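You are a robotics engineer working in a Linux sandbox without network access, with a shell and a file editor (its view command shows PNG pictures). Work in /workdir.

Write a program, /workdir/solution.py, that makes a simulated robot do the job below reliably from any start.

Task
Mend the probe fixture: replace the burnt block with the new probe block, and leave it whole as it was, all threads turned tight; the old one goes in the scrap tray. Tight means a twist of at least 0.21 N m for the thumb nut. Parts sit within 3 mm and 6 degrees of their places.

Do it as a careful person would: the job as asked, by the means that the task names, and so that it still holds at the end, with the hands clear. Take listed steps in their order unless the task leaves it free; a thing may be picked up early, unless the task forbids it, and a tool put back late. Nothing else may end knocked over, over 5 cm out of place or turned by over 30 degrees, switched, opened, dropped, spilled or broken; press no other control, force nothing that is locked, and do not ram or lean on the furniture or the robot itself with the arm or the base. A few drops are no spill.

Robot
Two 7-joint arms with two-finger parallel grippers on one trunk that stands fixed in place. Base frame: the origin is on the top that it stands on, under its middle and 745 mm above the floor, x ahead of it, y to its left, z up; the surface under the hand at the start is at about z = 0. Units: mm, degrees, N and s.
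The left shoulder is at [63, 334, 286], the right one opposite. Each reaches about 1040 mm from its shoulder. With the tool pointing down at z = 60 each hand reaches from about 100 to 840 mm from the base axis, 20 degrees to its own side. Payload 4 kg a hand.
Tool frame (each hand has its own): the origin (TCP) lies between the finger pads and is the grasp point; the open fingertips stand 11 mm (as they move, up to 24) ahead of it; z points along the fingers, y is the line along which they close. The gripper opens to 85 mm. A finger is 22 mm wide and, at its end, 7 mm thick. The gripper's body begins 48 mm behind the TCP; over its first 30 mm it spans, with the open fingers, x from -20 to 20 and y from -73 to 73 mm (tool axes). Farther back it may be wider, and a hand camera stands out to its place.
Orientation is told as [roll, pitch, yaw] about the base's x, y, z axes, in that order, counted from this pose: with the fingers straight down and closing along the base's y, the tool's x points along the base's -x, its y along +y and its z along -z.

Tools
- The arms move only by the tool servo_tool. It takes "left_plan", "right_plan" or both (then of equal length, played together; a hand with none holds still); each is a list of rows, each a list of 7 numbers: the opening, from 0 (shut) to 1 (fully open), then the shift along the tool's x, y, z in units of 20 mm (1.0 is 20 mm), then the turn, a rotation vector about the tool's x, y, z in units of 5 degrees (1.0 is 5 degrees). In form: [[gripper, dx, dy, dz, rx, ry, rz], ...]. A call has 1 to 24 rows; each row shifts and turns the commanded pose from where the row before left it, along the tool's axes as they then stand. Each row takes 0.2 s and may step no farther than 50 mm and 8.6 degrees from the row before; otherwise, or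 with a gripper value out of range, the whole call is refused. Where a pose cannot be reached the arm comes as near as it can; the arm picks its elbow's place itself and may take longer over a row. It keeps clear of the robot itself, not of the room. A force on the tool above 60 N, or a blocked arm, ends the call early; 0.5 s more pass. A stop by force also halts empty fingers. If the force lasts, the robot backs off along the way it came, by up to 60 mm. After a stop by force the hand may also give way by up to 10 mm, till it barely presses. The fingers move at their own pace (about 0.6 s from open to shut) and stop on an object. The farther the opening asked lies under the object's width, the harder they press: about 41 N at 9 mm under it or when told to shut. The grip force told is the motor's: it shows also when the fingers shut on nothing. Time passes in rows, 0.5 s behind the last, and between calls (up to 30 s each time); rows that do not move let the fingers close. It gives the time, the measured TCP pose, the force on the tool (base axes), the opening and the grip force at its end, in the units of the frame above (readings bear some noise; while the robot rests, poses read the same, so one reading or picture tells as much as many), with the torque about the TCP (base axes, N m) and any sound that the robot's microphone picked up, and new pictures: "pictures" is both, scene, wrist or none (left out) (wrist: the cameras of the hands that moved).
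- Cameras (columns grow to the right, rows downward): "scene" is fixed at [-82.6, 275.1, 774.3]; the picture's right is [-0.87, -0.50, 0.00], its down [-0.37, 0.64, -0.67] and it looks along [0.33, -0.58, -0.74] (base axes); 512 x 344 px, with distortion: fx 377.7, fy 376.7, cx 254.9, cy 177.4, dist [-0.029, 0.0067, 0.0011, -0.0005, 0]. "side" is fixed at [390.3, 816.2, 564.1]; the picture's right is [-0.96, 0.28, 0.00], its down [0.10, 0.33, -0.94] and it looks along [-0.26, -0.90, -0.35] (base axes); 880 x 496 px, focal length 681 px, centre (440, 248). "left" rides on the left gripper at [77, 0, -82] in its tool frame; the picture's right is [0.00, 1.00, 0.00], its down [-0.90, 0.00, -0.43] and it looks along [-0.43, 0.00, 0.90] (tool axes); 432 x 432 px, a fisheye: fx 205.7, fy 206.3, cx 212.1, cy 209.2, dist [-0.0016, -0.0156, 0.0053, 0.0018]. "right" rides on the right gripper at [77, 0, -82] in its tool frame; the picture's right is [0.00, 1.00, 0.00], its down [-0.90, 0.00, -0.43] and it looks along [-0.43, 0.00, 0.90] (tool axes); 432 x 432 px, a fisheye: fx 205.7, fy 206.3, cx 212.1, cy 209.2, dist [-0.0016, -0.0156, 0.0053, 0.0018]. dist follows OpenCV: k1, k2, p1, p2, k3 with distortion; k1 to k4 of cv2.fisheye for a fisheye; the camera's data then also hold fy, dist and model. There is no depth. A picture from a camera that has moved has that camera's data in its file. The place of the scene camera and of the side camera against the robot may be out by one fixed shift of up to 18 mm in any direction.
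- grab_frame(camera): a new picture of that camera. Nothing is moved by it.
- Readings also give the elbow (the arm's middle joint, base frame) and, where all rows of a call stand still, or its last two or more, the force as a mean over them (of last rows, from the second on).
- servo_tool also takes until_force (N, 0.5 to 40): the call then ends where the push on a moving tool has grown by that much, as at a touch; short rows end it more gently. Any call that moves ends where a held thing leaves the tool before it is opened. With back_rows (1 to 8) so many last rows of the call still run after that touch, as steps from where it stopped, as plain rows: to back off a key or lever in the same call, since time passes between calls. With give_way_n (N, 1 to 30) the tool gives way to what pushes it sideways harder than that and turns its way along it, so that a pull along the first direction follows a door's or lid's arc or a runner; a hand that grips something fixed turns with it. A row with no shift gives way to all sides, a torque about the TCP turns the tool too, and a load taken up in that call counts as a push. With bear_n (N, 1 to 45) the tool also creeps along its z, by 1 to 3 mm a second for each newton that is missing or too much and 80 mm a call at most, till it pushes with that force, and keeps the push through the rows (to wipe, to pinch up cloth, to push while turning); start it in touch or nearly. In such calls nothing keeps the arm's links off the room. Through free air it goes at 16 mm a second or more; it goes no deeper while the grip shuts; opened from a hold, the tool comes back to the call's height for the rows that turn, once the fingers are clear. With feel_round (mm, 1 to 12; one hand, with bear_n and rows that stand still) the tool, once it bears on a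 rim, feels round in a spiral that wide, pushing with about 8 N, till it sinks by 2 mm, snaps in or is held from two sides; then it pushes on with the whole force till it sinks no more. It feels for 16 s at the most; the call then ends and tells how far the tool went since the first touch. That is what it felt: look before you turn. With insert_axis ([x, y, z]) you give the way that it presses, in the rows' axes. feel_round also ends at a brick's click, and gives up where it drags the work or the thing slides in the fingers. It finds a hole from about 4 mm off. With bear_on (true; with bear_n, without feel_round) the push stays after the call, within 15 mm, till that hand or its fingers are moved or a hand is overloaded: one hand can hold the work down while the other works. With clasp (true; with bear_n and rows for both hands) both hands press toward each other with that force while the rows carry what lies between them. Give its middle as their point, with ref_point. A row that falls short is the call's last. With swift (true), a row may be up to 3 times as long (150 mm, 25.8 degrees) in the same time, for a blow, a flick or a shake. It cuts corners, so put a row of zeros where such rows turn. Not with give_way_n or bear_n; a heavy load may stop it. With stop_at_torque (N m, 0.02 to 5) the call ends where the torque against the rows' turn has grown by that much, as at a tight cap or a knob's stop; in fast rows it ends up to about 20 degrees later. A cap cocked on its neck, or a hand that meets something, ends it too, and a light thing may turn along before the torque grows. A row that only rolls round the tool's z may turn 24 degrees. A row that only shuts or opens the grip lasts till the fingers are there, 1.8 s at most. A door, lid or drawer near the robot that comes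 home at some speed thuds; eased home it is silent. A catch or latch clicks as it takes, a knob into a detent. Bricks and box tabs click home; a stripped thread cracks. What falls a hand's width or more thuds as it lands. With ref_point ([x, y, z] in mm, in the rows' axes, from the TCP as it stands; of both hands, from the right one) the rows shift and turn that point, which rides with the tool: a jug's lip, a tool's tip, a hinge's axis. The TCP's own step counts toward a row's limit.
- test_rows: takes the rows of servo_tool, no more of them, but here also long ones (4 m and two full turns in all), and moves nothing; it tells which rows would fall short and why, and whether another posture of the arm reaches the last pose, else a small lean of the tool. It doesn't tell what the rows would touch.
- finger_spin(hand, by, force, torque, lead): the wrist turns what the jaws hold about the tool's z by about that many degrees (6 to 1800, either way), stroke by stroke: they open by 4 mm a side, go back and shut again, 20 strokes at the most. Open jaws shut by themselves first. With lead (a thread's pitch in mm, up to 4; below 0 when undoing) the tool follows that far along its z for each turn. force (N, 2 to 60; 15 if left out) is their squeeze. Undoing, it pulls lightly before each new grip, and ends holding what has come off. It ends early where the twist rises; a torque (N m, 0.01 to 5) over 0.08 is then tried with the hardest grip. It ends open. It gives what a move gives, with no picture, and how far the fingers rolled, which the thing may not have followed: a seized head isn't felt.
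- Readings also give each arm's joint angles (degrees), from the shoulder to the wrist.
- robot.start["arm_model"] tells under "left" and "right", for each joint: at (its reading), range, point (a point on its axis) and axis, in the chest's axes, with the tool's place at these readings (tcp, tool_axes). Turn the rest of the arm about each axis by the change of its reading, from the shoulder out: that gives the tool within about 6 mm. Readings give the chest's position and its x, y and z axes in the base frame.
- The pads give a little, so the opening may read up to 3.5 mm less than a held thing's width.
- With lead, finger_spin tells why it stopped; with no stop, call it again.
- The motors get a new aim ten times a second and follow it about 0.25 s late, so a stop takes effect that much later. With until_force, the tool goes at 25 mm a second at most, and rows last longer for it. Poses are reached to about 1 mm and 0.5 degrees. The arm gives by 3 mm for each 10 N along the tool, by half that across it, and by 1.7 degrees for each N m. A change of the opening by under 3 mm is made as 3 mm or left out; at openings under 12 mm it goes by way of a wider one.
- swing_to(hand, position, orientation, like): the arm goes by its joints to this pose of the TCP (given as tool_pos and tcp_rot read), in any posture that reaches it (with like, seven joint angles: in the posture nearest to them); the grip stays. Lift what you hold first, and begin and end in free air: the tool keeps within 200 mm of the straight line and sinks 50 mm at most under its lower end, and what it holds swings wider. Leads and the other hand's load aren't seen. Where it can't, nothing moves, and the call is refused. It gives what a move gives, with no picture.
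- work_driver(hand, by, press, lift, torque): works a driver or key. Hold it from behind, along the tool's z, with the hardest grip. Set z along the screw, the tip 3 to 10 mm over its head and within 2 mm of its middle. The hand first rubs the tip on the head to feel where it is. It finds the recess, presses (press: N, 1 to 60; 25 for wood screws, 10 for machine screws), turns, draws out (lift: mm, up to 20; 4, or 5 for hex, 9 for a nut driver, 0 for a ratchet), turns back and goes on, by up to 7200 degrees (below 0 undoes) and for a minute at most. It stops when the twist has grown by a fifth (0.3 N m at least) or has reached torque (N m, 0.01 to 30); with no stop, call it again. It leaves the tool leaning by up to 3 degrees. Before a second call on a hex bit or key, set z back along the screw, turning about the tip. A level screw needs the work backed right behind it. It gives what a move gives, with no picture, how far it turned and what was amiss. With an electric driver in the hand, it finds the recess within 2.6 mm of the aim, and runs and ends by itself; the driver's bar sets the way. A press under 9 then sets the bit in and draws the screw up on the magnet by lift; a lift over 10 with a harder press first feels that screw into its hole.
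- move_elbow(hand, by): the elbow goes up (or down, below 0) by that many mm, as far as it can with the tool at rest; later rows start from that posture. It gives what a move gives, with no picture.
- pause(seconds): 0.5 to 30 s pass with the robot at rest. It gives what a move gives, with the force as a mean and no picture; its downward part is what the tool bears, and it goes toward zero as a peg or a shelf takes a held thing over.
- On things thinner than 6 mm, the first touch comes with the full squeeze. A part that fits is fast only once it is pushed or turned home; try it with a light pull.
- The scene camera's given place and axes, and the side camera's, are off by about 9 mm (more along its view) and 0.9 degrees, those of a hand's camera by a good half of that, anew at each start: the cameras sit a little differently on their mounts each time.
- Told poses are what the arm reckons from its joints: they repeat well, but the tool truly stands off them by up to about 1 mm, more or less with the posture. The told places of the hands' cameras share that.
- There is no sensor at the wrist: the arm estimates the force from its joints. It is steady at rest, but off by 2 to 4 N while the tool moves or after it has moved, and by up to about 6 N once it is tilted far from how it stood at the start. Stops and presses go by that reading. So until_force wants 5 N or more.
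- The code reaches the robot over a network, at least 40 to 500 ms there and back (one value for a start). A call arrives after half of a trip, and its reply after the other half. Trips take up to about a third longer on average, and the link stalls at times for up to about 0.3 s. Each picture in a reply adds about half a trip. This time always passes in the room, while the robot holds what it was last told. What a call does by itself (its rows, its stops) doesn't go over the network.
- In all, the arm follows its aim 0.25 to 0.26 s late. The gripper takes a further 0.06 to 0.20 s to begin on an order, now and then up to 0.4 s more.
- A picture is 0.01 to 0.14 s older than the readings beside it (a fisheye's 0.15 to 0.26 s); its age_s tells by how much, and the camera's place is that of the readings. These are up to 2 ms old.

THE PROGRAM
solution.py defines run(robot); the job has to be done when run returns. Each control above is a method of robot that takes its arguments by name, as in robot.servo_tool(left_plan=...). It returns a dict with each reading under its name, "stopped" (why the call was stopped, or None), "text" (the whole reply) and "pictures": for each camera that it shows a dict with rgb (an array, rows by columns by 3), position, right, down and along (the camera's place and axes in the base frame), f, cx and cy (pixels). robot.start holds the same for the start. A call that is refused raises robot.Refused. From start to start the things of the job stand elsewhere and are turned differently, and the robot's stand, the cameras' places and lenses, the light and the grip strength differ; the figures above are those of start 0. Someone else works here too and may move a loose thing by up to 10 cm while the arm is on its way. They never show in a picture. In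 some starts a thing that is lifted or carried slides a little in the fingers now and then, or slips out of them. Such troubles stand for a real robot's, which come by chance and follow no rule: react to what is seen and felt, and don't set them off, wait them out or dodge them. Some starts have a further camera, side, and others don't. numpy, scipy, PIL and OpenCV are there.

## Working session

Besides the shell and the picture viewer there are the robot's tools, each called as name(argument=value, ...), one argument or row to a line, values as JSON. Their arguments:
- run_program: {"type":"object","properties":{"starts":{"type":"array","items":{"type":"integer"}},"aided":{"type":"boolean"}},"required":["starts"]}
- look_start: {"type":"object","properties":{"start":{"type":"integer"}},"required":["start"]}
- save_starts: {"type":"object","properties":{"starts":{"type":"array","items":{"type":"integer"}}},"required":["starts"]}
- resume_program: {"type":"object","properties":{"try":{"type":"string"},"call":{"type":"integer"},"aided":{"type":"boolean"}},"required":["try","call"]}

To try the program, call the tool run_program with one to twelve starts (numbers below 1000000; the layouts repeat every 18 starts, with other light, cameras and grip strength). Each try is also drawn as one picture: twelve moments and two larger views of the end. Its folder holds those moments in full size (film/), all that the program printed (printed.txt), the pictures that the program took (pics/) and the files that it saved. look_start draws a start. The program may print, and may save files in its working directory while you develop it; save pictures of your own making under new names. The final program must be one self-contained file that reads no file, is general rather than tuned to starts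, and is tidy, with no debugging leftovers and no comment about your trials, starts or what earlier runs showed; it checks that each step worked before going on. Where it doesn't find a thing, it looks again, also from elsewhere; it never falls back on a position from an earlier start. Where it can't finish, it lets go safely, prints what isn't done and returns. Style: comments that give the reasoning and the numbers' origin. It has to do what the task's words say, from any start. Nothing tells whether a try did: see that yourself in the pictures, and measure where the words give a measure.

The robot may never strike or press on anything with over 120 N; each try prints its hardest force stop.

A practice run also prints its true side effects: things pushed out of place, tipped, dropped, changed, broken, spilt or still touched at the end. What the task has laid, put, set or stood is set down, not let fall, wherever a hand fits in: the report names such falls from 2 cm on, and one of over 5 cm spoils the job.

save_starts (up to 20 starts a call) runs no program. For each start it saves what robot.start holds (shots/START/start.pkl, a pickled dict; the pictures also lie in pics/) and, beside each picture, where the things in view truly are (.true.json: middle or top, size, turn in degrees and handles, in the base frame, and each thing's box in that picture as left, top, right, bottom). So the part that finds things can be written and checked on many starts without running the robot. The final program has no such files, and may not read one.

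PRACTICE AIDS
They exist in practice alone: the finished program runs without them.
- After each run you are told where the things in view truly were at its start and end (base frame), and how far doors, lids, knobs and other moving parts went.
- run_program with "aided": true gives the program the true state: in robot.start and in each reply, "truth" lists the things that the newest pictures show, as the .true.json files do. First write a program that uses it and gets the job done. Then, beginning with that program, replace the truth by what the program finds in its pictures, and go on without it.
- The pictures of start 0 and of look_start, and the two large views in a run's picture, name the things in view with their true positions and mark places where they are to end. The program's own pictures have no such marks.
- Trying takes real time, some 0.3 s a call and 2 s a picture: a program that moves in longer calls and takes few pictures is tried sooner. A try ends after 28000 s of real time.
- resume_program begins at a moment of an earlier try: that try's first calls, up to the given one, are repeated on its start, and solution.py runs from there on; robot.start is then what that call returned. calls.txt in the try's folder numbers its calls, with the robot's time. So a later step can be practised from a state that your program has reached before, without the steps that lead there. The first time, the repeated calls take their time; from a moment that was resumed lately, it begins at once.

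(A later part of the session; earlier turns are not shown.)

```bash
cd /workdir && cat src/p7_job.py
```

```text
# ---------------------------------------------------------------------------------------------
# The job.

TIP_GAP = 2.2    # the fingertips stay this far above a part's underside; the arm is true to 1 mm
NUT_GAP = 4.5    # at a nut they stay higher, as the probe pins stand 4 out of the plate
SPARE = 22.0     # the fingers open so much wider than a part, or half that where room is short
TOUCH = 9.0      # N; the force reading is off by up to 4
SNUG, TIGHT = 0.35, 0.42  # N m; the torque reading is off by up to 0.19, so 0.21 is surely reached
CARRYING = 24    # mm a row; at 120 mm/s a part that slips out doesn't go far
LEAD = NUT_PITCH / 360


def pinch(shape, lean, gap=TIP_GAP):
    """The tool's pose, in a shape's frame, that holds it by its middle. A finger is 22 wide."""
    tip = fingertip(shape.size[1] - shape.disc)  # a nut is 1 mm less across its flats
    sin, cos = np.sin(np.radians(lean)), np.cos(np.radians(lean))
    return hand_down(0.7 * tip * sin, 0, max(gap, TIP_GAP + 11 * abs(sin)) + tip * cos, 0, lean)


class Job(Bench):

    # -- Planning

    def grips(self, thing, upright=False):
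        """(cost, tool pose in the thing's frame). Leaning and gripping off the middle extend the reach."""
        shape = thing.shape
        gap = {NUT: NUT_GAP, NUT_RIM: 8}.get(shape, TIP_GAP)
        if shape in NUTS:
            leans, shifts = (0,) if upright else (0, 20, -20, -40), (0,)
        else:
            leans, shifts = (0, 10, -10, 20, -20, 30, -30, -40), (0, 15, -15, 30, -30, 45, -45)
        lifts = (0, 2.5, 5) if thing.place == "astray" else (0,)  # a shallower grip, to clear what it lies on
        for spin, lean, shift, lift in itertools.product(shape.symmetry, leans, shifts, lifts):
            yield abs(lean) / 12 + abs(shift) / 12 + lift / 2, flat(0, 0, lift, spin) @ pinch(shape, lean, gap).moved([shift, 0, 0])

    def targets(self, thing):
        """(cost, pose) of the ways in which a thing may be let go in its home."""
        if thing.home == "tray":  # a block has 19 to spare at each end and 34 at each side
            return [(abs(x) / 20 + abs(y) / 20, self.tray.pose @ flat(x, y, TRAY_FLOOR, spin))
                    for x in (0, 10, -10) for y in (0, 12, -12) for spin in (0, 180)]
        # The plate goes back the way round that it was, if that can be done.
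        home = self.seat(thing).moved(NUT_TRAVEL * LEAD * UP * (thing.shape is NUT))
        return [(4.0 * bool(spin and thing is self.plate), home.spun(spin)) for spin in thing.shape.symmetry]

    def opening(self, thing, tool):
        """How wide the fingers may open around the thing in this pose; 0 if the hand has no room there."""
        width, bodies = thing.shape.size[1], self.bodies(but=thing)
        tool = tool.moved(2 * UP * (thing.place == "hand"))  # a measured grip may be out by that much
        for spare, heights in ((SPARE, self.room.fixed), (SPARE / 2, self.room.fixed), (SPARE / 3, self.room.snug)):
            points = tool(np.vstack([hand_points(width), hand_points(width + spare)]))
            if (points[:, 2] >= self.room.read(heights, points)).all() and headroom(points[points[:, 2] < 120], bodies) >= 0:
                return width + spare
        return 0

    def effort(self, arm, thing, tool):
        """The arm's strain in a pose and a cost for a tight spot; infinite if the hand can't stand there."""
        strain = arm.strain(tool)
        opening = strain < np.inf and self.opening(thing, tool)
        return strain + (thing.shape.size[1] + SPARE - opening) / 5 if opening else np.inf

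    def ways_home(self, arm, thing, pose, limit):
        """The cheapest (cost, grip) by which an arm takes a thing from a pose straight home."""
        targets, ways = self.targets(thing), []
        for cost, grip in self.grips(thing, upright=True):
            if (strain := arm.strain(pose @ grip)) < np.inf:
                strains = arm.strain(Pose.stack([target @ grip for _, target in targets])) + [last for last, _ in targets]
                ways += [(cost + strain + strains[i], cost + targets[i][0], grip, targets[i][1])
                         for i in np.argsort(strains)[:4] if strains[i] < np.inf]
        at_source, found = functools.cache(lambda grip: self.effort(arm, thing, pose @ grip)), {}
        for _, cost, grip, target in sorted(ways, key=first):
            if len(found) < limit and grip not in found and at_source(grip) < np.inf:
                if (effort := self.effort(arm, thing, target @ grip)) < np.inf:
                    found[grip] = cost + at_source(grip) + effort
        return [(cost, grip) for grip, cost in found.items()]

    def spots(self, thing, arms):
        """(cost, pose) of bare places within reach of these arms: near the fixture, with room around."""
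        leeway = self.room.leeway(self.bodies(but=thing))
        middles = self.room.cells[::4, ::4].reshape(-1, 3)
        outward = middles - self.fixture.p
        cost = norm(outward) / 150 + np.maximum(130 - self.room.read(self.room.openness, middles), 0) / 40
        for arm in arms:
            stretch = np.abs(norm(middles[:, :2] - arm.shoulder[:2]) - 480) / 210
            cost += np.where(stretch < 1, 2 * stretch ** 4, np.inf)
        if thing in self.nuts:  # one that slips rolls on the way it was carried, so that shall not be to the edge
            way = middles - self.seat(thing).p
            cost += norm(way) / 150 + np.maximum(-way[:, 0], 0) / 40
        for other in self.things:  # one shall not lie on the other's way to the fixture
            if other is not thing and other.place == "mat" and not (other.shape.disc and thing.shape.disc):
                way = other.pose.p - self.fixture.p
                apart = np.minimum(np.abs(wrap(bearing(outward) - bearing(way))), 90)
                cost += np.maximum(110 - np.minimum(norm(outward), norm(way)) * np.sin(np.radians(apart)), 0) / 110
        for stop in thing.stops:
            cost += 4 * (norm(middles - stop) < 70)
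        middles, cost = middles[cost < np.inf], cost[cost < np.inf]
        half, options = thing.shape.half, []
        for yaw in [0] if thing.shape.disc else range(0, 180, 15):
            axis = flat(0, 0, 0, yaw)(np.linspace(-1, 1, 7)[:, None] * [half[0] - half[1], 0, 0])
            room = self.room.read(leeway, middles[:, None] + axis).min(1) - half[1]
            total = np.where(room > 12, cost + np.maximum(45 - room, 0) / 10, np.inf)
            for _ in range(12 if thing.shape.disc else 3):
                if len(total) and total.min() < np.inf:
                    best = np.argmin(total)
                    options.append((total[best], flat(*middles[best], yaw)))
                    total[norm(middles - middles[best]) < 40] = np.inf
        return sorted(options, key=first)

    def stations(self, arm, thing):
        """(cost, pose) of places where this arm may set a thing down for an arm to take it home from."""
        options = []
        if thing.shape in (NUT_OVER, NUT_RIM):  # it is only carried to where it can be turned over
            return [(cost + 6 * (thing.shape is NUT_OVER and not self.flips(arm, thing, spot)), spot.spun(spin))
                    for cost, spot in self.spots(thing, [arm])[:12] for spin in thing.shape.symmetry]
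        for taker in self.arms:
            for cost, spot in self.spots(thing, {arm, taker})[:12]:
                for onward, _ in self.ways_home(taker, thing, spot, 1):
                    total = cost + onward + self.change(taker, arm) + 4 * (taker in thing.unfit)
                    options += [(total, spot.spun(spin)) for spin in thing.shape.symmetry]
        return options

    def flips(self, arm, nut, pose):
        """(cost, keys) of the ways to stand a nut that lies upside down in this pose on its rim.

        The hand grips it leaning by 44 degrees, which just keeps the camera off the mat, and rolls
        half a turn about its own axis. That turns the nut a quarter while the arm stays where it is.
        The keys are an upright hover, a leaning one, the grip, and the roll at the hover's height.
        """
        heights, load, ways = self.room.heights(self.bodies(but=nut)), [hand_points(40)], []
        for yaw, way in itertools.product(range(0, 360, 15), (1, -1)):
            low = flat(*pose.p, yaw) @ pinch(NUT_OVER, -44)
            upright, hover = hand_down(*low.p[:2], 70, yaw), low.moved(22 * UP)
            rolled = [hover.nudged([0, 0, 0, 0, 0, way * angle]) for angle in (90, 180)]
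            cost = arm.strain(upright) + arm.strain(low) + (arm.twist(low) - 30 * way) ** 2 / 1000
            if cost < 6:
                sweep = Pose.stack(between(upright, [hover, *rolled], 10, 11))
                ends = Pose.stack([low, rolled[1].at_height(low.p[2])])
                if self.room.clearance(heights, load, sweep).min() > 3 and self.room.clearance(heights, load, ends).min() > 0:
                    ways.append((cost, [upright, hover, low, hover, *rolled]))
        return ways

    def change(self, arm, before):
        """The cost of changing arms."""
        return 0 if arm is before else 1 if arm.calibrated else 1.5

    def carry(self, arm, thing, grip, options, before=()):
        """The best of these (cost, pose) options that the arm can carry the thing to, with the way to a hover over it.

        The way begins where the arm is, or at the end of the keys before it.
        """
        start, load, heights = (before or [arm.aim])[-1], load_of(thing.shape, grip), self.room.heights(self.bodies(but=thing))
        costs = [cost + self.effort(arm, thing, pose @ grip) + abs(arm.twist(pose @ grip) - arm.twist(start)) / 300
                 for cost, pose in options]
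        for index in [i for i in np.argsort(costs) if costs[i] < np.inf][:3 if before else 8]:
            pose = options[index][1]
            # Only from above its rim does the camera see all of the tray.
            hover = self.above(pose @ grip, load, heights, TRAY.height + 8 if self.in_tray(pose) else 12)
            if keys := Roadmap(arm, self.room, heights, load, start, hover).way(before, [pose @ grip]):
                return index, keys
        return None, None

    # -- Picking up

    def approach(self, thing, goal):
        """Chooses arm and grip, if possible one that serves the whole way, and hovers over the thing.

        Gives the grip, or None if no hand can take the thing anywhere.
        """
        choices, screwed = [], thing.place in ("fixture", "stud")
        for arm in self.arms:
            extra = self.change(arm, self.active) + 4 * (arm in thing.unfit)
            if goal != "mat" and thing.shape not in (NUT_OVER, NUT_RIM):
                choices += [(cost + extra, arm, grip, True) for cost, grip in self.ways_home(arm, thing, thing.pose, 8)]
            # Setting the thing down on the way is dear, but better than a poor grip.
            efforts = sorted(((cost + self.effort(arm, thing, thing.pose @ grip), grip)
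                              for cost, grip in self.grips(thing, upright=screwed)), key=first)
            detour = (3 if thing.home == "fixture" else 6) + 3 * len(thing.stops) + extra
            choices += [(cost + detour, arm, grip, False) for cost, grip in efforts[:8] if cost < np.inf]
        stations = functools.cache(lambda arm: self.stations(arm, thing))
        for _, arm, grip, direct in sorted(choices, key=first):
            self.use(arm)
            self.calibrate(arm)
            tool = thing.pose @ grip
            arm.opening = self.opening(thing, tool)
            hover = self.above(tool, self.load(arm), self.room.heights(self.bodies()), max(thing.shape.reach + 8, 25))
            if keys := self.route(arm, hover, then=[tool]):
                lifted = self.above(tool, load_of(thing.shape, grip), self.room.heights(self.bodies(but=thing)))
                if self.carry(arm, thing, grip, self.targets(thing) if direct else stations(arm), [*keys, tool, lifted])[1]:
                    thing.direct = direct
                    arm.follow(keys)
                    return grip
        return None

    def nudge(self, thing):
        """Pushes a thing with the shut fingers: a nut on its rim over, anything else out of a tight spot.

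        False if no hand has room for that.
        """
        shape, bodies, on_rim = thing.shape, self.bodies(but=thing), thing.shape is NUT_RIM
        middle, hull, leeway = thing.pose(shape.height / 2 * UP), thing.pose(shape.hull), self.room.leeway(bodies)
        # Pushed near its top, a nut on its rim tips after 8 mm, and the fingers pass over it.
        step, travel, z = (180, 22, middle[2] + 9.5) if on_rim else (30 if shape.disc else 90, 45, middle[2] - 2)
        options = []
        for arm, yaw, side in itertools.product(self.arms, range(0, 360, step), (90, -90, 0, 180)):
            way = turn([0, 0, thing.pose.yaw + yaw])[:, 0]
            behind = middle + way * (((hull - middle) @ way).min() - 19)  # the fingers end 11 from their middle
            start = hand_down(*behind[:2], z + fingertip(0), thing.pose.yaw + yaw + side)
            end = start.moved((travel + 8) * way)
            points = np.vstack([pose(hand_points(0)) for pose in [start, *between(start, [end], 6, 1)]])
            if (points[:, 2] >= self.room.read(self.room.snug, points)).all() and headroom(points, bodies) >= 0:
                room = self.room.read(leeway, middle + 2 * travel * way)
                blocked = headroom(hull + travel * way, bodies, -1) < -4
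                gain = min(room, 60) / 20 + np.dot(way, middle - self.fixture.p) / 100 + 5 * (on_rim and yaw == 0)
                options.append((arm.strain(start) + arm.strain(end) + self.change(arm, self.active) + 5 * blocked - gain, arm, start, end))
        for cost, arm, start, end in sorted(options, key=first)[:8]:
            if cost < np.inf:
                self.use(arm)
                arm.opening = 0
                if keys := self.route(arm, self.above(start, self.load(arm), self.room.heights(self.bodies())), then=[start, end]):
                    arm.follow(keys)
                    if not arm.feel_to(start, TOUCH):
                        arm.feel_to(end, TOUCH)
                        arm.feel_to(arm.aim.toward(start, 0.2), TOUCH)
                    thing.place = None
                    self.rise(arm)
                    return True
        return False

    def stand_up(self, nut):
        """Stands a nut that lies upside down on its rim, to be pushed over. False if no hand has room for that."""
        ways = [(cost + self.change(arm, self.active), arm, keys) for arm in self.arms for cost, keys in self.flips(arm, nut, nut.pose)]
        for _, arm, keys in sorted(ways, key=first)[:10]:
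            self.use(arm)
            self.calibrate(arm)
            arm.opening = NUT.size[1] + SPARE / 2
            if way := self.route(arm, keys[0], then=keys[1:]):
                break
        else:
            return False
        arm.follow(way)
        before = nut.pose.p
< truncated lines 243-283 >
...ise Trouble(f"a finger met something on the way down to the {thing.name}")
            arm.follow([arm.aim.moved(1.5 * UP)])  # that is what it lies on; its height was only judged by eye
        if on_fixture and thing.shape is NUT:
            self.unscrew(arm, thing)
        else:
            if thing.place == "mat":
                pose, agree = measure(self.look(arm), thing.shape, thing.pose)
                debug("between", round(agree, 2), np.round(pose.gap(thing.pose), 1))
                if agree < 0.35 or norm(pose.p - thing.pose.p) > 5:
                    raise Trouble(f"the {thing.name} is no longer between the fingers")
            arm.grip(thing.shape.size[1] - 12)  # 9 under the width gives the hardest squeeze
        if not self.holds(arm, thing):
            thing.place = None
            raise Trouble(f"the fingers closed to {arm.width:.0f} mm on the {thing.name}")
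        held = thing.pose.inverse() @ arm.pose
        if thing.shape.disc:  # from here on a nut's axes are the hand's
            held, grip = (flat(0, 0, 0, -pose.yaw) @ pose for pose in (held, grip))
        # The fingers centre the thing and square it up; only its place along them is as seen.
        thing.grip = Pose(held.p * [1, 0, 1], grip.R)
        self.lift(arm, thing)

    def lift(self, arm, thing):
        """Lifts the gripped thing to a hover, slowly as long as it may be on a stud or caught."""
        source, start, thing.place = thing.place, arm.aim, "hand"
        hover = self.above(start, self.load(arm), self.room.heights(self.bodies()))
        if source == "mat":
            thing.stops.append(thing.pose.p)
        elif arm.feel_to(hover.moved(-10 * UP), 15):
            arm.feel_to(start, TOUCH)
            arm.grip(thing.shape.size[1] + SPARE / 2)
            threaded = thing.shape is NUT and norm(thing.pose.p - self.seat(thing).p) < 12
            thing.place = "stud" if threaded else source if source == "fixture" else None
            raise Trouble(f"the {thing.name} does not come free")
        arm.follow([hover])

    # -- Threads

    def stroke_range(self, arm, nut):
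        """How far the hand can roll on its stud, clockwise and anticlockwise of where it is.

        The span is a multiple of 30 degrees, so that the fingers meet the nut's twelve flats.
        """
        limits = []
        for way in (-1, 1):
            angles = list(itertools.takewhile(
                lambda a: abs(arm.twist(arm.aim) + a) < 140 and self.effort(arm, nut, arm.aim.spun(a)) < np.inf,
                range(way * 10, way * 181, way * 10)))
            limits.append(next((a for a in angles[::-1] if arm.obstacle([arm.aim.spun(a / 2), arm.aim.spun(a)]) is None), 0))
        span = min((limits[1] - limits[0]) // 30 * 30, 180)
        if span < 60:
            nut.unfit.add(arm)
            raise Trouble("the hand has no room to turn the nut")
        low = np.clip(-arm.twist(arm.aim) - span / 2, limits[0], limits[1] - span)
        return low, low + span

    def stroke(self, arm, angle, rise, squeeze, back=True, **options):
        """Shuts on the nut and turns it, then opens and turns back. Gives why it stopped, if it did."""
        arm.opening = NUT.size[1] - squeeze
        rows = arm.still() + arm.roll(angle, rise)
        if back:
            arm.opening = NUT.size[1] + SPARE / 2
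            rows += arm.still() + arm.roll(-angle)
        return arm.play(rows, **options)

    def unscrew(self, arm, nut):
        """Turns a nut off its thread and ends holding it."""
        low, high = self.stroke_range(arm, nut)
        arm.play(arm.roll(low))
        nut.place, left = "stud", max(NUT_TRAVEL - (nut.pose.p[2] - SEAT[NUT]) / LEAD, 0)
        # Most of a turn too many does no harm, as the free nut spins on the stud's tip.
        count = int(np.ceil((left + 250) / (high - low)))
        for i in range(count):
            rise = LEAD * np.clip(left - i * (high - low), 0, high - low)
            stopped = self.stroke(arm, high - low, rise, 14, back=i < count - 1)
            if stopped:
                raise Trouble(stopped)
            nut.pose = nut.pose.moved(rise * UP)

    def tighten(self, arm):
        """Turns the nut by small steps with the hardest grip. True once it is tight.

        At rest the torque reads steadily. A weak hand may slip before it reads enough; that shows
        as the nut's corners push the fingers apart, and takes well over the twist asked for.
        """
        arm.grip(0)
        narrowest = arm.width
        for _ in range(15):
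            arm.play(arm.roll(-3))
            narrowest = min(narrowest, arm.width)
            if arm.reading("ft_torque")[2] >= TIGHT or arm.width > narrowest + 0.8:
                arm.play(arm.roll(-3))  # one step more for a margin
                debug("tight", arm.reading("ft_torque")[2], arm.width - narrowest)
                return True
        return False

    def screw_on(self, arm, nut):
        """Turns the nut, which rests on its stud's tip, down and tight."""
        lowest = SEAT[NUT] + NUT_GAP + fingertip(NUT.size[1] - 1)
        centre = hand_down(*nut.pose.p[:2], lowest + NUT_TRAVEL * LEAD, arm.aim.yaw)
        arm.follow([centre])
        low, high = self.stroke_range(arm, nut)
        arm.play(arm.roll(high))
        arm.grip(NUT.size[1] - 7)
        if not self.holds(arm, nut):
            nut.place = None
            raise Trouble("the nut has not stayed on its stud")
        turned, tight = 0, False
        while not tight:
            if turned > 1.5 * NUT_TRAVEL:
                raise Trouble("the nut turns and turns without coming tight")
            # At first the hand sinks 1 mm more than the thread, to press the nut into its start.
            sink = np.clip(arm.aim.p[2] - lowest, 0, (high - low) * LEAD + (turned < 300))
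            stopped = self.stroke(arm, low - high, -sink, 7, stop_at_torque=SNUG)
            if stopped and "torque" not in stopped:
                raise Trouble(stopped)
            angle = (centre.yaw + high - arm.pose.yaw + 20) % 360 - 20
            turned += angle if stopped else high - low
            nut.pose = self.seat(nut).moved(max(NUT_TRAVEL - turned, 0) * LEAD * UP)
            if stopped or turned > NUT_TRAVEL + 200:
                if stopped:  # a stop may also be the reading's noise; back by whole flats, and try it
                    arm.grip(NUT.size[1] + SPARE / 2)
                    arm.play(arm.roll(angle // 30 * 30))
                tight = self.tighten(arm)
                debug("turned", turned, tight)
                arm.grip(NUT.size[1] + SPARE / 2)
                if not tight:
                    turned += 45
                    arm.follow(arm.arc(arm.aim, centre.spun(high).at_height(max(arm.aim.p[2], lowest))))
        if turned < NUT_TRAVEL - 450:
            raise Trouble(f"the nut jammed after {turned:.0f} degrees")
        nut.pose, nut.place = self.seat(nut), "fixture"

    # -- Putting down

    def measure_grip(self, arm, thing):
        """Measures how the thing sits in the fingers. Gives the picture, with the thing left out."""
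        view = arm.look()
        if not self.holds(arm, thing):
            raise Trouble(f"the {thing.name} has slipped out")
        spread = [4, 1, 2, 0, 3, 0] if thing.shape.disc else [6, 1.5, 3, 1, 5, 1.5]
        fits = []
        # The fingers let it slide between them and tip about the line along which they close.
        for shift, drop, tip in itertools.product((0, 8, -8), (0, 5), (0, 9, -9)):
            fits.append(fit_pose([view], thing.shape, view.tool.nudged([shift, 0, drop, 0, tip, 0]) @ thing.grip.inverse(), spread))
            if fits[-1][1] > 0.75:
                break
        pose, agree = max(fits, key=lambda fit: fit[1])
        change = (view.tool @ thing.grip.inverse()).inverse() @ pose; debug("grip", thing.name, np.round(change.p, 1), np.round(turn_of(change.R), 1), round(agree, 2), len(fits))
        if agree > 0.5:
            thing.grip = pose.inverse() @ view.tool
        view.clear &= ~view.cover((view.tool @ thing.grip.inverse())(thing.shape.hull), 4)
        return view

    def underside(self, arm, thing):
        return (arm.pose @ thing.grip.inverse()).p[2]

    def let_go(self, arm, thing, pose, place):
        arm.grip(self.opening(thing, arm.aim) or thing.shape.size[1] + SPARE / 2)
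        thing.pose, thing.place = pose, place

    def rise(self, arm, least=25):
        """Lifts the hand clear. While a part is lost that is higher than it can lean on the fixture."""
        if any(thing.place is None for thing in self.things):
            least = max(least, 125 - arm.aim.p[2])
        arm.follow([self.above(arm.aim, self.load(arm), self.room.heights(self.bodies()), least)])

    def lower_onto(self, arm, thing, target):
        """Lowers the held thing till it touches. Gives how far above the target that was."""
        tool = target @ thing.grip
        hover = self.above(tool, self.load(arm), self.room.heights(self.bodies()), 10)
        arm.follow([tool.at_height(max(hover.p[2], arm.aim.p[2]))])
        arm.feel_to(tool.moved(-5 * UP), TOUCH)
        return self.underside(arm, thing) - target.p[2]

    def set_aside(self, arm, thing):
        """Sets the held thing on bare mat, where an arm can take it home from."""
        options = self.stations(arm, thing)
        index, keys = self.carry(arm, thing, thing.grip, options)
        if keys is None:
            raise Trouble(f"there is no room to set the {thing.name} down")
        arm.follow(keys, CARRYING)
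        spot = options[index][1]
        self.review(self.measure_grip(arm, thing))
        if headroom(spot(thing.shape.hull), self.bodies(), 5) < 0 or self.lower_onto(arm, thing, spot) > 7:  # the plate is 10 thick
            thing.stops.append(spot.p)
            raise Trouble(f"something lies where the {thing.name} was to go")
        self.let_go(arm, thing, spot, None if thing.shape is NUT_RIM else "mat")  # on its rim it rolls a little
        self.rise(arm)
        if thing.place:
            self.remeasure(thing, self.look(arm))

    def put_home(self, arm, thing):
        index, keys = self.carry(arm, thing, thing.grip, self.targets(thing))
        if keys is None:
            thing.direct = False
            return
        arm.follow(keys, CARRYING)
        view = self.measure_grip(arm, thing)
        if thing.home == "fixture":
            self.remeasure_fixture(view)
        elif not self.remeasure(self.tray, view):
            print("The scrap tray has been moved.")
            return
        target = self.targets(thing)[index][1]
        if self.effort(arm, thing, target @ thing.grip) == np.inf:
            thing.direct = False
            raise Trouble(f"the {thing.name} has slid in the fingers and is gripped anew")
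        short = self.lower_onto(arm, thing, target)
        debug("short", round(short, 1))
        for options in ({}, {"feel_round": 4}):  # it may stand on a stud's tip or on the shoulder under it
            if short > 2.5 and thing.home == "fixture":
                arm.press(**options)
                arm.feel_to(arm.aim.moved(-3 * UP), 5)  # a stop at a touch also takes back what is left of the spiral
                short = self.underside(arm, thing) - target.p[2]
                debug("felt", round(short, 1))
        if short > (2.5 if thing.home == "fixture" else 6):
            thing.direct = False
            raise Trouble(f"the {thing.name} does not go all the way down and is gripped anew")
        self.let_go(arm, thing, target, "stud" if thing.shape is NUT else thing.home)
        if thing.shape is NUT:
            self.screw_on(arm, thing)
        self.rise(arm)
        pose, agree = fit_pose([self.look(arm)], thing.shape, thing.pose, [2, 2, 2, 1, 1, 2])
        debug("check", thing.name, np.round((thing.pose.inverse() @ pose).p, 1), np.round(thing.pose.gap(pose), 1), round(agree, 2))
        if thing.shape is not NUT and (agree < 0.4 or norm(pose.p - thing.pose.p) > 5):
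            thing.place = None
            raise Trouble(f"the {thing.name} is not seen where it was put")

    # -- The whole

    def back_off(self, thing):
        """After a trouble: takes stock of what the hand holds, and lifts it clear."""
        arm = self.active
        if thing.place == "hand" and not self.holds(arm, thing):
            thing.pose, thing.place = arm.pose @ thing.grip.inverse(), None
        if thing.place != "hand":
            arm.grip(max(arm.opening, thing.shape.size[1] + SPARE / 2))
        self.rise(arm, least=0)

    def bring(self, thing, goal):
        """Gets a thing to the mat or its home, whatever befalls it on the way."""
        troubles = []
        for _ in range(30):
            if thing.place == goal:
                print(f"The {thing.name} is {'in' if goal == 'tray' else 'on'} the {goal}.")
                return
            try:
                if goal == "tray" and self.tray.place is None:
                    self.search(self.tray)
                elif thing.place is None:
                    self.search(thing)
                elif thing.place != "hand":
                    self.pick(thing, goal)
                elif thing.direct:
                    self.put_home(self.active, thing)
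                else:
                    self.set_aside(self.active, thing)
            except Trouble as trouble:
                print(f"Trouble with the {thing.name}: {trouble}.")
                with contextlib.suppress(Trouble):
                    self.back_off(thing)
                troubles.append(str(trouble))
                if troubles.count(str(trouble)) == 3:
                    break
        raise Trouble(f"the {thing.name} could not be brought to the {goal}")

    def mend(self):
        self.survey()
        for thing in (*self.nuts, self.plate):
            self.bring(thing, "mat")
        for thing in (self.burnt, self.fresh, self.plate, *self.nuts):
            self.bring(thing, thing.home)

    def finish(self):
        """Leaves the hand empty and clear. A part that is still held is set down, if need be right below."""
        arm, thing = self.active, self.held
        if thing:
            with contextlib.suppress(Trouble):
                self.set_aside(arm, thing)
        with contextlib.suppress(Trouble):
            if self.held:
                arm.feel_to(arm.aim.at_height(0), TOUCH)
                self.let_go(arm, thing, arm.pose @ thing.grip.inverse(), "astray")
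            if arm:
                self.rise(arm)
                self.retire(arm)


def run(robot):
    job = Job(robot)
    try:
        job.mend()
    except Trouble as trouble:
        print(f"Giving up: {trouble}.")
    job.finish()
    undone = [thing for thing in job.things if thing.home and thing.place != thing.home]
    for thing in undone:
        print(f"Not done: the {thing.name} has not been {'tightened' if thing.shape is NUT else 'put in its place'}.")
    if not undone:
        print("The fixture is mended.")
```

```bash
cd /workdir && sed -n 236,290p src/p7_job.py
```

```text
            arm.opening = NUT.size[1] + SPARE / 2
            if way := self.route(arm, keys[0], then=keys[1:]):
                break
        else:
            return False
        arm.follow(way)
        before = nut.pose.p
        if self.remeasure(nut, self.look(arm)):
            upright, hover, low, _, quarter, half = (key.moved(nut.pose.p - before) for key in keys)
            arm.follow([hover])
            if not arm.feel_to(low, TOUCH):
                arm.grip(NUT.size[1] - 12)
            if self.holds(arm, nut):
                nut.grip, nut.place, nut.direct = nut.pose.inverse() @ arm.pose, "hand", False
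                arm.follow([hover, hover, quarter, half])
                arm.feel_to(half.at_height(low.p[2] - 4), TOUCH)
                arm.grip(NUT.size[1] + SPARE / 2)
                nut.place = None
                arm.follow([key.moved(12 * UP) for key in (half, half, quarter, hover)])
            nut.place = None
            arm.follow([hover.moved(12 * UP), upright])
        return True

    def holds(self, arm, thing):
        """The pads give, so the opening reads up to 3.5 less than the thing's width."""
        return -5.5 < arm.width - thing.shape.size[1] < 3

    def pick(self, thing, goal):
        if thing.shape is NUT_RIM and self.nudge(thing) or thing.shape is NUT_OVER and thing.place == "mat" and self.stand_up(thing):
            return
        grip, on_fixture = self.approach(thing, goal), thing.place in ("fixture", "stud")
        if grip is None:
            if on_fixture or not self.nudge(thing):
                raise Trouble(f"no hand can get at the {thing.name}")
            return
        arm, view = self.active, self.look(self.active)
        if on_fixture:
            self.remeasure_fixture(view)
        elif not self.remeasure(thing, view):
            print(f"The {thing.name} has been moved.")
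            return
        self.review(view)
        tool = thing.pose @ grip
        arm.follow([tool.at_height(arm.aim.p[2])])
        if arm.feel_to(tool, TOUCH):
            if thing.place != "astray" or arm.pose.p[2] > tool.p[2] + 5:
                thing.place = thing.place if on_fixture else None
                raise Trouble(f"a finger met something on the way down to the {thing.name}")
            arm.follow([arm.aim.moved(1.5 * UP)])  # that is what it lies on; its height was only judged by eye
        if on_fixture and thing.shape is NUT:
            self.unscrew(arm, thing)
        else:
            if thing.place == "mat":
                pose, agree = measure(self.look(arm), thing.shape, thing.pose)
                debug("between", round(agree, 2), np.round(pose.gap(thing.pose), 1))
```

```bash
cd /workdir && cat src/p6_bench.py
```

```text
# ---------------------------------------------------------------------------------------------
# What is on the bench, how to get a hand somewhere, and how to find things.

class Bench:
    def __init__(self, robot):
        self.link = Link(robot)
        self.arms = [Arm(self.link, "left"), Arm(self.link, "right")]
        self.room = Room([arm.shoulder for arm in self.arms])
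        self.fixture = self.active = None
        self.base_views = []  # pictures of the fixture that serve to calibrate the cameras
        self.nuts = [Thing("thumb nut", NUT, "fixture") for _ in range(2)]
        self.nuts[0].stud, self.nuts[1].stud = -STUD_X, STUD_X
        self.plate = Thing("guide plate", PLATE, "fixture")
        self.burnt = Thing("burnt block", BLOCK, "tray")
        self.fresh = Thing("probe block", BLOCK, "fixture")
        self.tray = Thing("scrap tray", TRAY)
        self.things = [*self.nuts, self.plate, self.burnt, self.fresh, self.tray]

    def seat(self, thing):
        return self.fixture @ Pose([thing.stud, 0, SEAT[thing.shape]])

    def bodies(self, but=None):
        """Shape and pose of all that is known to stand on the bench."""
        bodies = [(thing.shape, thing.pose) for thing in self.things if thing is not but and thing.place not in (None, "hand")]
        if self.fixture:
            bodies += [(BASE, self.fixture), (PEDESTAL, self.fixture)]
            bodies += [(STUD, self.fixture @ Pose([x, 0, 0])) for x in (-STUD_X, STUD_X)]
        return bodies

    @property
    def held(self):
        return next((thing for thing in self.things if thing.place == "hand"), None)

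    def load(self, arm):
        if self.held and arm is self.active:
            return load_of(self.held.shape, self.held.grip)
        return [hand_points(round(arm.opening))]

    # -- Getting about

    def above(self, pose, load, heights, least=12):
        """The pose raised till the load is 10 above the height maps."""
        return pose.moved(max(least, 10 - self.room.clearance(heights, load, pose)) * UP)

    def route(self, arm, goal, then=()):
        """Keys of a way to a pose from which the arm can go on through the others, or None."""
        arm.raise_elbow()
        return Roadmap(arm, self.room, self.room.heights(self.bodies()), self.load(arm), arm.aim, goal).way(then=then)

    def lookout(self, arm):
        """A pose higher than anything on the bench, before the arm's own shoulder but well off the wall."""
        return hand_down(290, arm.side * min(300, arm.wall + 60), 370, 0)

    def retire(self, arm):
        keys = self.route(arm, self.lookout(arm))
        if keys is None:
            raise Trouble(f"the {arm.name} arm finds no way back")
        arm.follow(keys)

    def use(self, arm):
        """Only one arm works at a time; the other is parked."""
        for other in self.arms:
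            if other is not arm and not other.parked:
                self.retire(other)
                other.park()
        self.active = arm

    def move_fixture(self, pose):
        """Corrects the fixture's pose, and with it that of the parts on it."""
        for thing in self.things:
            if thing.place in ("fixture", "stud"):
                thing.pose = pose @ self.fixture.inverse() @ thing.pose
        self.fixture = pose

    # -- Looking

    def take_in(self, views):
        for view in views:
            self.room.take_in(view, self.bodies())
        for arm in self.arms:
            arm.wall = arm.side * (self.room.walls[arm.side > 0] - arm.shoulder[1])

    def look(self, arm):
        view = arm.look()
        if self.held:
            view.clear &= ~view.cover((view.tool @ self.held.grip.inverse())(self.held.shape.hull), 4)
        return view

    def watch(self, arm, point, distance, count=1, slant=0):
        """Pictures of a point from about this distance and slant, each from another side, as far as the hand gets there."""
        offsets = range(-210, 211, 70)
        poses = [hand_down(point[0] + x, point[1] + y, z, yaw) for x in offsets for y in offsets
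                 for z in distance - np.array([130, 85, 40]) for yaw in range(0, 360, 30)]
        stack = Pose.stack(poses)
        x, y, z = (np.einsum("nij,ni->nj", stack.R, point - stack.p) - CAMERA).T
        # The camera sees well from 35 degrees toward the fingers to 20 away from them.
        cost = (((np.degrees(np.arctan2(x, z)) + 10) / 25) ** 2 + (np.degrees(np.arctan2(y, z)) / 35) ** 2
                + (np.maximum(slant - np.degrees(np.arctan2(np.hypot(x, y), z)), 0) / 8) ** 2
                + ((norm(np.c_[x, y, z]) - distance) / 70) ** 2 + arm.strain(stack))
        heights, views = self.room.heights(self.bodies()), []
        for _ in range(count + 4):
            order = np.argsort(cost + np.abs(arm.twist(stack) - arm.twist(arm.aim)) / 400)
            best = next((i for i in order[cost[order] < 7] if self.room.clearance(heights, self.load(arm), poses[i]) > 12), None)
            if best is None or len(views) == count:
                break
            keys = self.route(arm, poses[best])
            alike = np.exp(-(wrap(stack.yaw - poses[best].yaw) / 50) ** 2)
            cost += 5 * alike * (1 if keys else norm(stack.p - poses[best].p) < 100)
            if keys:
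                with contextlib.suppress(Trouble):  # a picture from short of the place serves as well
                    arm.follow(keys)
                views.append(self.look(arm))
        return views

    def calibrate(self, arm):
        """Measures the arm's camera against the fixture, once."""
        if not arm.calibrated:
            known = any(other.calibrated for other in self.arms)
            self.base_views += self.watch(arm, self.fixture.p, 230, 3 if known else 4)
            views = [view for view in self.base_views if view.arm is arm]
            fixture, agree = calibrate(views, self.fixture, 0.1 if known else 30) if views else (None, 0)
            debug("calibrated", arm.name, len(views), round(agree, 2), np.round(arm.mount, 1), fixture and np.round(fixture.p, 1))
            if len(views) < 3 - known or agree < 0.55:
                raise Trouble("the fixture can't be measured well enough")
            self.move_fixture(fixture)
            arm.calibrated = True

    def spot(self, thing, view, centre, radius):
        """How sure the picture shows the thing on the mat near a centre, and its pose; None if it doesn't."""
        guesses = match(view, thing.shape, 0, centre, radius, view.covers(self.bodies(but=thing)), count=3)
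        fits = [(score, *measure(view, thing.shape, guess)) for score, guess in guesses if score > 0.3]
        return max([(score + agree, pose) for score, pose, agree in fits if agree > 0.45], key=first, default=None)

    def note(self, thing, pose, place):
        """Records a pose, turned as near to the one before as the thing's symmetry allows."""
        if thing.pose is not None and thing.shape is not NUT_RIM:
            turned = wrap(thing.pose.yaw - pose.yaw)
            pose = pose @ flat(0, 0, 0, turned if thing.shape.disc else turned - wrap(turned, 180))
        thing.pose, thing.place = pose, place

    def find(self, thing, views):
        """Looks all over the mat in these pictures. True if the thing is in one of them."""
        sights = [self.spot(thing, view, view.camera.p, min(1.6 * view.camera.p[2], 600)) for view in views]
        if any(sights):
            self.note(thing, max(filter(None, sights), key=first)[1], "mat")
        return any(sights)

    def mat_at(self, thing, view):
        """For those points of the thing that the picture should show, whether it shows mat instead."""
        pixels = view.project(thing.pose(thing.shape.inner))
        seen = view.sample(~view.covers(self.bodies(but=thing)), pixels) > 0.9
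        return view.sample(view.classes["green"] & ~view.classes["yellow"], pixels[seen]) > 0.5

    def review(self, view):
        """Keeps track of things that someone has moved, which is by 100 mm at most."""
        for thing in self.things:
            if thing.place == "mat" and norm(thing.pose.p - view.camera.p) < 450:
                mat = self.mat_at(thing, view)
                if len(mat) > 0.4 * len(thing.shape.inner) and mat.mean() > 0.15:
                    sight = self.spot(thing, view, thing.pose.p, 140)
                    if sight and norm(sight[1].p - thing.pose.p) > 4:
                        debug("review", thing.name, np.round(thing.pose.p), np.round(sight[1].p))
                        self.note(thing, sight[1], "mat")
        self.take_in([view])

    def remeasure(self, thing, view):
        """Measures a loose thing from close by. False if it isn't where and as it was."""
        shape, before, astray = thing.shape, thing.pose, thing.place == "astray"
        pose, agree = fit_pose([view], shape, before, [2, 2, 1, 1, 1, 2]) if astray else measure(view, shape, before)
        debug("remeasure", thing.name, round(agree, 2), np.round(before.gap(pose), 1))
        if shape.disc and not astray:
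            flipped = NUT_OVER if shape is NUT else NUT
            other = measure(view, flipped, before)
            debug("flipped", round(other[1], 2))
            if other[1] > max(agree + 0.2, 0.75):
                thing.shape, (pose, agree) = flipped, other
        if agree > 0.6:
            self.note(thing, pose, thing.place)
        elif astray and self.mat_at(thing, view).sum() < len(shape.inner) / 2:  # its edges don't show against a pale part
            return True
        elif not astray and (sight := self.spot(thing, view, before.p, 140)):
            self.note(thing, sight[1], "mat")
        else:
            thing.place = None
            return False
        distance, angle = before.gap(thing.pose)
        return distance < 14 and angle < 8 and thing.shape is shape

    def remeasure_fixture(self, view):
        """The arm errs by up to 1 mm with its posture, so the base is measured anew from each."""
        pose, agree = measure(view, BASE, self.fixture, (3, 2))
        debug("fixture", round(agree, 2), np.round(self.fixture.gap(pose), 1))
        if agree > 0.5 and norm(pose.p - self.fixture.p) < 4:
            self.move_fixture(pose)

    # -- Finding a part that has fallen

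    def evidence(self, thing, view):
        """1 where a picture has the thing's colour, less for glare and -1 for the rest; 0 at others of that colour."""
        others = self.bodies(but=thing)
        alike = view.covers([body for body in others if body[0].colour == thing.shape.colour], 4)
        glare = view.bleached & ~view.covers([body for body in others if body[0] in SEAT], 4)
        return np.float32(~alike * np.where(view.classes[thing.shape.colour], 1, np.where(glare, 0.7, -1)))

    def strangers(self, thing, view):
        """Middles of the patches of about the thing's colour and size that are neither print nor a known thing."""
        cells, middles = self.room.cells + 15 * UP, []
        evidence = view.sample(self.evidence(thing, view), view.project(cells)) * self.room.in_sight(view.camera.p)
        for patches in (evidence > 0.8, evidence > 0):  # without and with glare
            labels, _ = ndimage.label(ndimage.binary_dilation(patches))
            areas = np.bincount(labels[patches], minlength=1) * self.room.CELL ** 2 / np.prod(thing.shape.size[:2])
            middles += [cells[patches & (labels == i)].mean(0) for i in np.flatnonzero((areas > 0.25) & (areas < 2.5))]
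        return middles

    def is_burnt(self, view, pose):
        """The scorch leaves a block's middle a third as bright as its ends, and grey; a shadow leaves it cream."""
        middle, ends = (np.median([view.sample(view.rgb[..., i], view.project(pose([[x, y, BLOCK.height] for x in xs for y in ys])))
                                   for i in (1, 2)], 1) for xs, ys in (((-20, -10, 0, 10, 20), (-11, 11)), ((-52, -45, 45, 52), (-15, 15))))
        return middle[0] / ends[0] - 1.5 * np.log(middle[1] / middle[0] / 0.78) < 0.5

    def examine_nut(self, nut, views, centre):
        """How a nut lies near a centre, or None. Its outline gives its axis; its edges tell which way up it is."""
        evidence = [self.evidence(nut, view) for view in views]
        pose, filled = locate(views, evidence, NUT_OVER, centre)
        rings = [view.cover(pose(NUT_SKIN), 8) & ~view.cover(pose(NUT_SKIN), 4) for view in views]
        around = np.mean([(image[ring] > 0.8).sum() / max(ring.sum(), 1) for image, ring in zip(evidence, rings)])
        debug("locate", np.round(pose.p, 1), round(pose.tilt), round(filled, 2), round(around, 2))
        head = pose @ Pose(NUT_OVER.height / 2 * UP, turn([180 * (pose.tilt > 90), 0, 0]))
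        fits = []
        for shape, R in itertools.product((NUT, NUT_OVER), (np.eye(3), head.R)):
            guess = Pose(head.p, R) @ Pose((NUT_OVER.height / 2 - shape.height) * UP)
            fits.append((*fit_pose(views, shape, guess, [4, 4, 4, 8, 8, 0])[::-1], shape))
        debug("fitted", [(round(agree, 2), round(fitted.p[2]), round(fitted.tilt)) for agree, fitted, _ in fits])
        agree, fitted, shape = max(fits, key=first)
        if agree > 0.75 and fitted.tilt < 50 and filled > 0.3:
            nut.shape = shape
            return fitted
        if filled < 0.5 or around > 0.2:  # it may be a corner of something larger
            return None
        if head.tilt > 60:
            nut.shape = NUT_RIM
            return flat(*head.p[:2], max(head.p[2] - NUT_RIM.height / 2, 0), bearing(pose.R[:, 2]))
        nut.shape = NUT  # on a pale part its edges don't show; which way up it is will be seen on the mat
        return head @ Pose((NUT_OVER.height / 2 - NUT.height) * UP)

    def examine_box(self, thing, views, centre):
        """How a block or the plate lies near a centre, or None."""
        pose, filled = locate(views, [self.evidence(thing, view) for view in views], thing.shape, centre)
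        debug("locate", thing.name, np.round(pose.p, 1), round(pose.yaw), round(pose.tilt), round(filled, 2))
        pose, agree = fit_pose(views, thing.shape, pose, [4, 4, 4, 3, 3, 4])
        debug("fitted", np.round(pose.p, 1), round(pose.yaw), round(pose.tilt, 1), round(agree, 2))
        burnt = thing.shape is BLOCK and np.mean([self.is_burnt(view, pose) for view in views]) > 0.5
        return pose if filled > 0.3 and agree > 0.45 and burnt == (thing is self.burnt) else None

    def examine(self, thing, views, centre):
        """Works out from several sides how the thing lies near a centre. False if it isn't there."""
        pose = (self.examine_nut if thing in self.nuts else self.examine_box)(thing, views, centre)
        if pose is None:
            return False
        self.note(thing, pose, "astray")
        if pose.tilt < (10 if thing.shape.disc else 3) and thing.shape is not NUT_RIM:
            off_seat, angle = self.seat(thing).gap(pose)
            if thing.home == "tray" and self.in_tray(pose):
                thing.place = "tray"
            elif pose.p[2] < 4:
                self.note(thing, flat(*pose.p[:2], 0, pose.yaw), "mat")
            elif not thing.shape.disc and off_seat < 2.5 and abs(wrap(angle, 180)) < 3:
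                self.note(thing, self.seat(thing), "fixture")
        return True

    def in_tray(self, pose):
        return pose.p[2] < TRAY_FLOOR + 4 and TRAY.outside(self.tray.pose.inverse()(pose.p)) < 0

    def search(self, thing):
        """Looks for a lost thing from above, first where it was and then all along the bench."""
        thing.place, examined = None, []
        last = (thing.pose or self.fixture).p * [1, 1, 0]
        posts = [np.array([x, y, 0]) for x in (120, 300) for y in self.fixture.p[1] + np.arange(-450, 451, 180)]
        posts = [(last, 300)] + [(post, 380) for post in sorted([last, *posts], key=lambda post: norm(post - last))]
        for arm in [self.active] + [arm for arm in self.arms if arm is not self.active and not self.held]:
            self.use(arm)
            self.calibrate(arm)
            for view in itertools.chain.from_iterable(self.watch(arm, *post) for post in posts):
                if thing is self.tray or thing.pose is None:  # it can't have fallen
                    if self.find(thing, [view]):
                        return
                    continue
                self.review(view)
                for centre in sorted(self.strangers(thing, view), key=lambda centre: norm(centre - last)):
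                    if all(norm(centre - other) > 30 for other in examined):
                        views = self.watch(arm, centre, 240, 3, slant=28)
                        examined += [centre] * (len(views) == 3)
                        if views and self.examine(thing, views + [view] * (len(views) < 3), centre):
                            return
        raise Trouble(f"the {thing.name} is nowhere to be seen")

    def find_fixture(self, views):
        sights = []
        for view in views:
            score, guess = match(view, BASE, 0, view.camera.p, 600)[0]
            pose, agree = measure(view, BASE, guess)
            if score > 0.4 and agree > 0.5:
                sights.append((score + agree, pose, view))
        if sights:
            self.fixture = max(sights, key=first)[1]
        return [view for _, _, view in sights]

    def survey(self):
        """Finds the fixture, the new block and the tray, maps the bench and calibrates the cameras."""
        views = [View(self.link.readings["pictures"][arm.name], arm) for arm in self.arms
                 if arm.name in self.link.readings["pictures"]]
        for arm in self.arms:
            # A hand may start lower than the leaflet's ridge, so it first rises as far as it can.
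            out = norm(arm.wrist(arm.aim)[:2])
            top = np.sqrt(max(720 ** 2 - out ** 2, 0)) + arm.shoulder[2] - WRIST
            raised = arm.aim.at_height(max(arm.aim.p[2], min(top, 350)))
            arm.follow([raised, raised] + arm.arc(raised, self.lookout(arm)))
            views.append(arm.look())
        self.find_fixture(views[-2:])
        for arm, y in itertools.product(self.arms, (100, 450)):
            if self.fixture is None:
                arm.follow(arm.arc(arm.aim, hand_down(290, arm.side * y, 370, 0)))
                views.append(arm.look())
                self.find_fixture(views[-1:])
                arm.follow(arm.arc(arm.aim, self.lookout(arm)))
        if self.fixture is None:
            raise Trouble("the fixture is nowhere to be seen")
        self.take_in(views)

        # An arm next to the fixture can't fold far enough to stand on it; the other one begins.
        arm = min(self.arms, key=lambda arm: max(abs(norm(self.seat(nut).p[:2] - arm.shoulder[:2]) - 488) for nut in self.nuts))
        self.use(arm)
        views = views[-2:] + self.watch(arm, self.fixture.p, 400)
        self.base_views = self.find_fixture(views)
        for thing in (*self.nuts, self.plate, self.burnt):
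            thing.pose, thing.place = self.seat(thing), "fixture"
        for thing in (self.fresh, self.tray):
            self.find(thing, views)
        self.take_in(views)
        self.calibrate(arm)
        for thing in (self.fresh, self.tray):
            if not self.find(thing, views + self.base_views[-4:]):
                self.search(thing)
        self.take_in(self.base_views)
```

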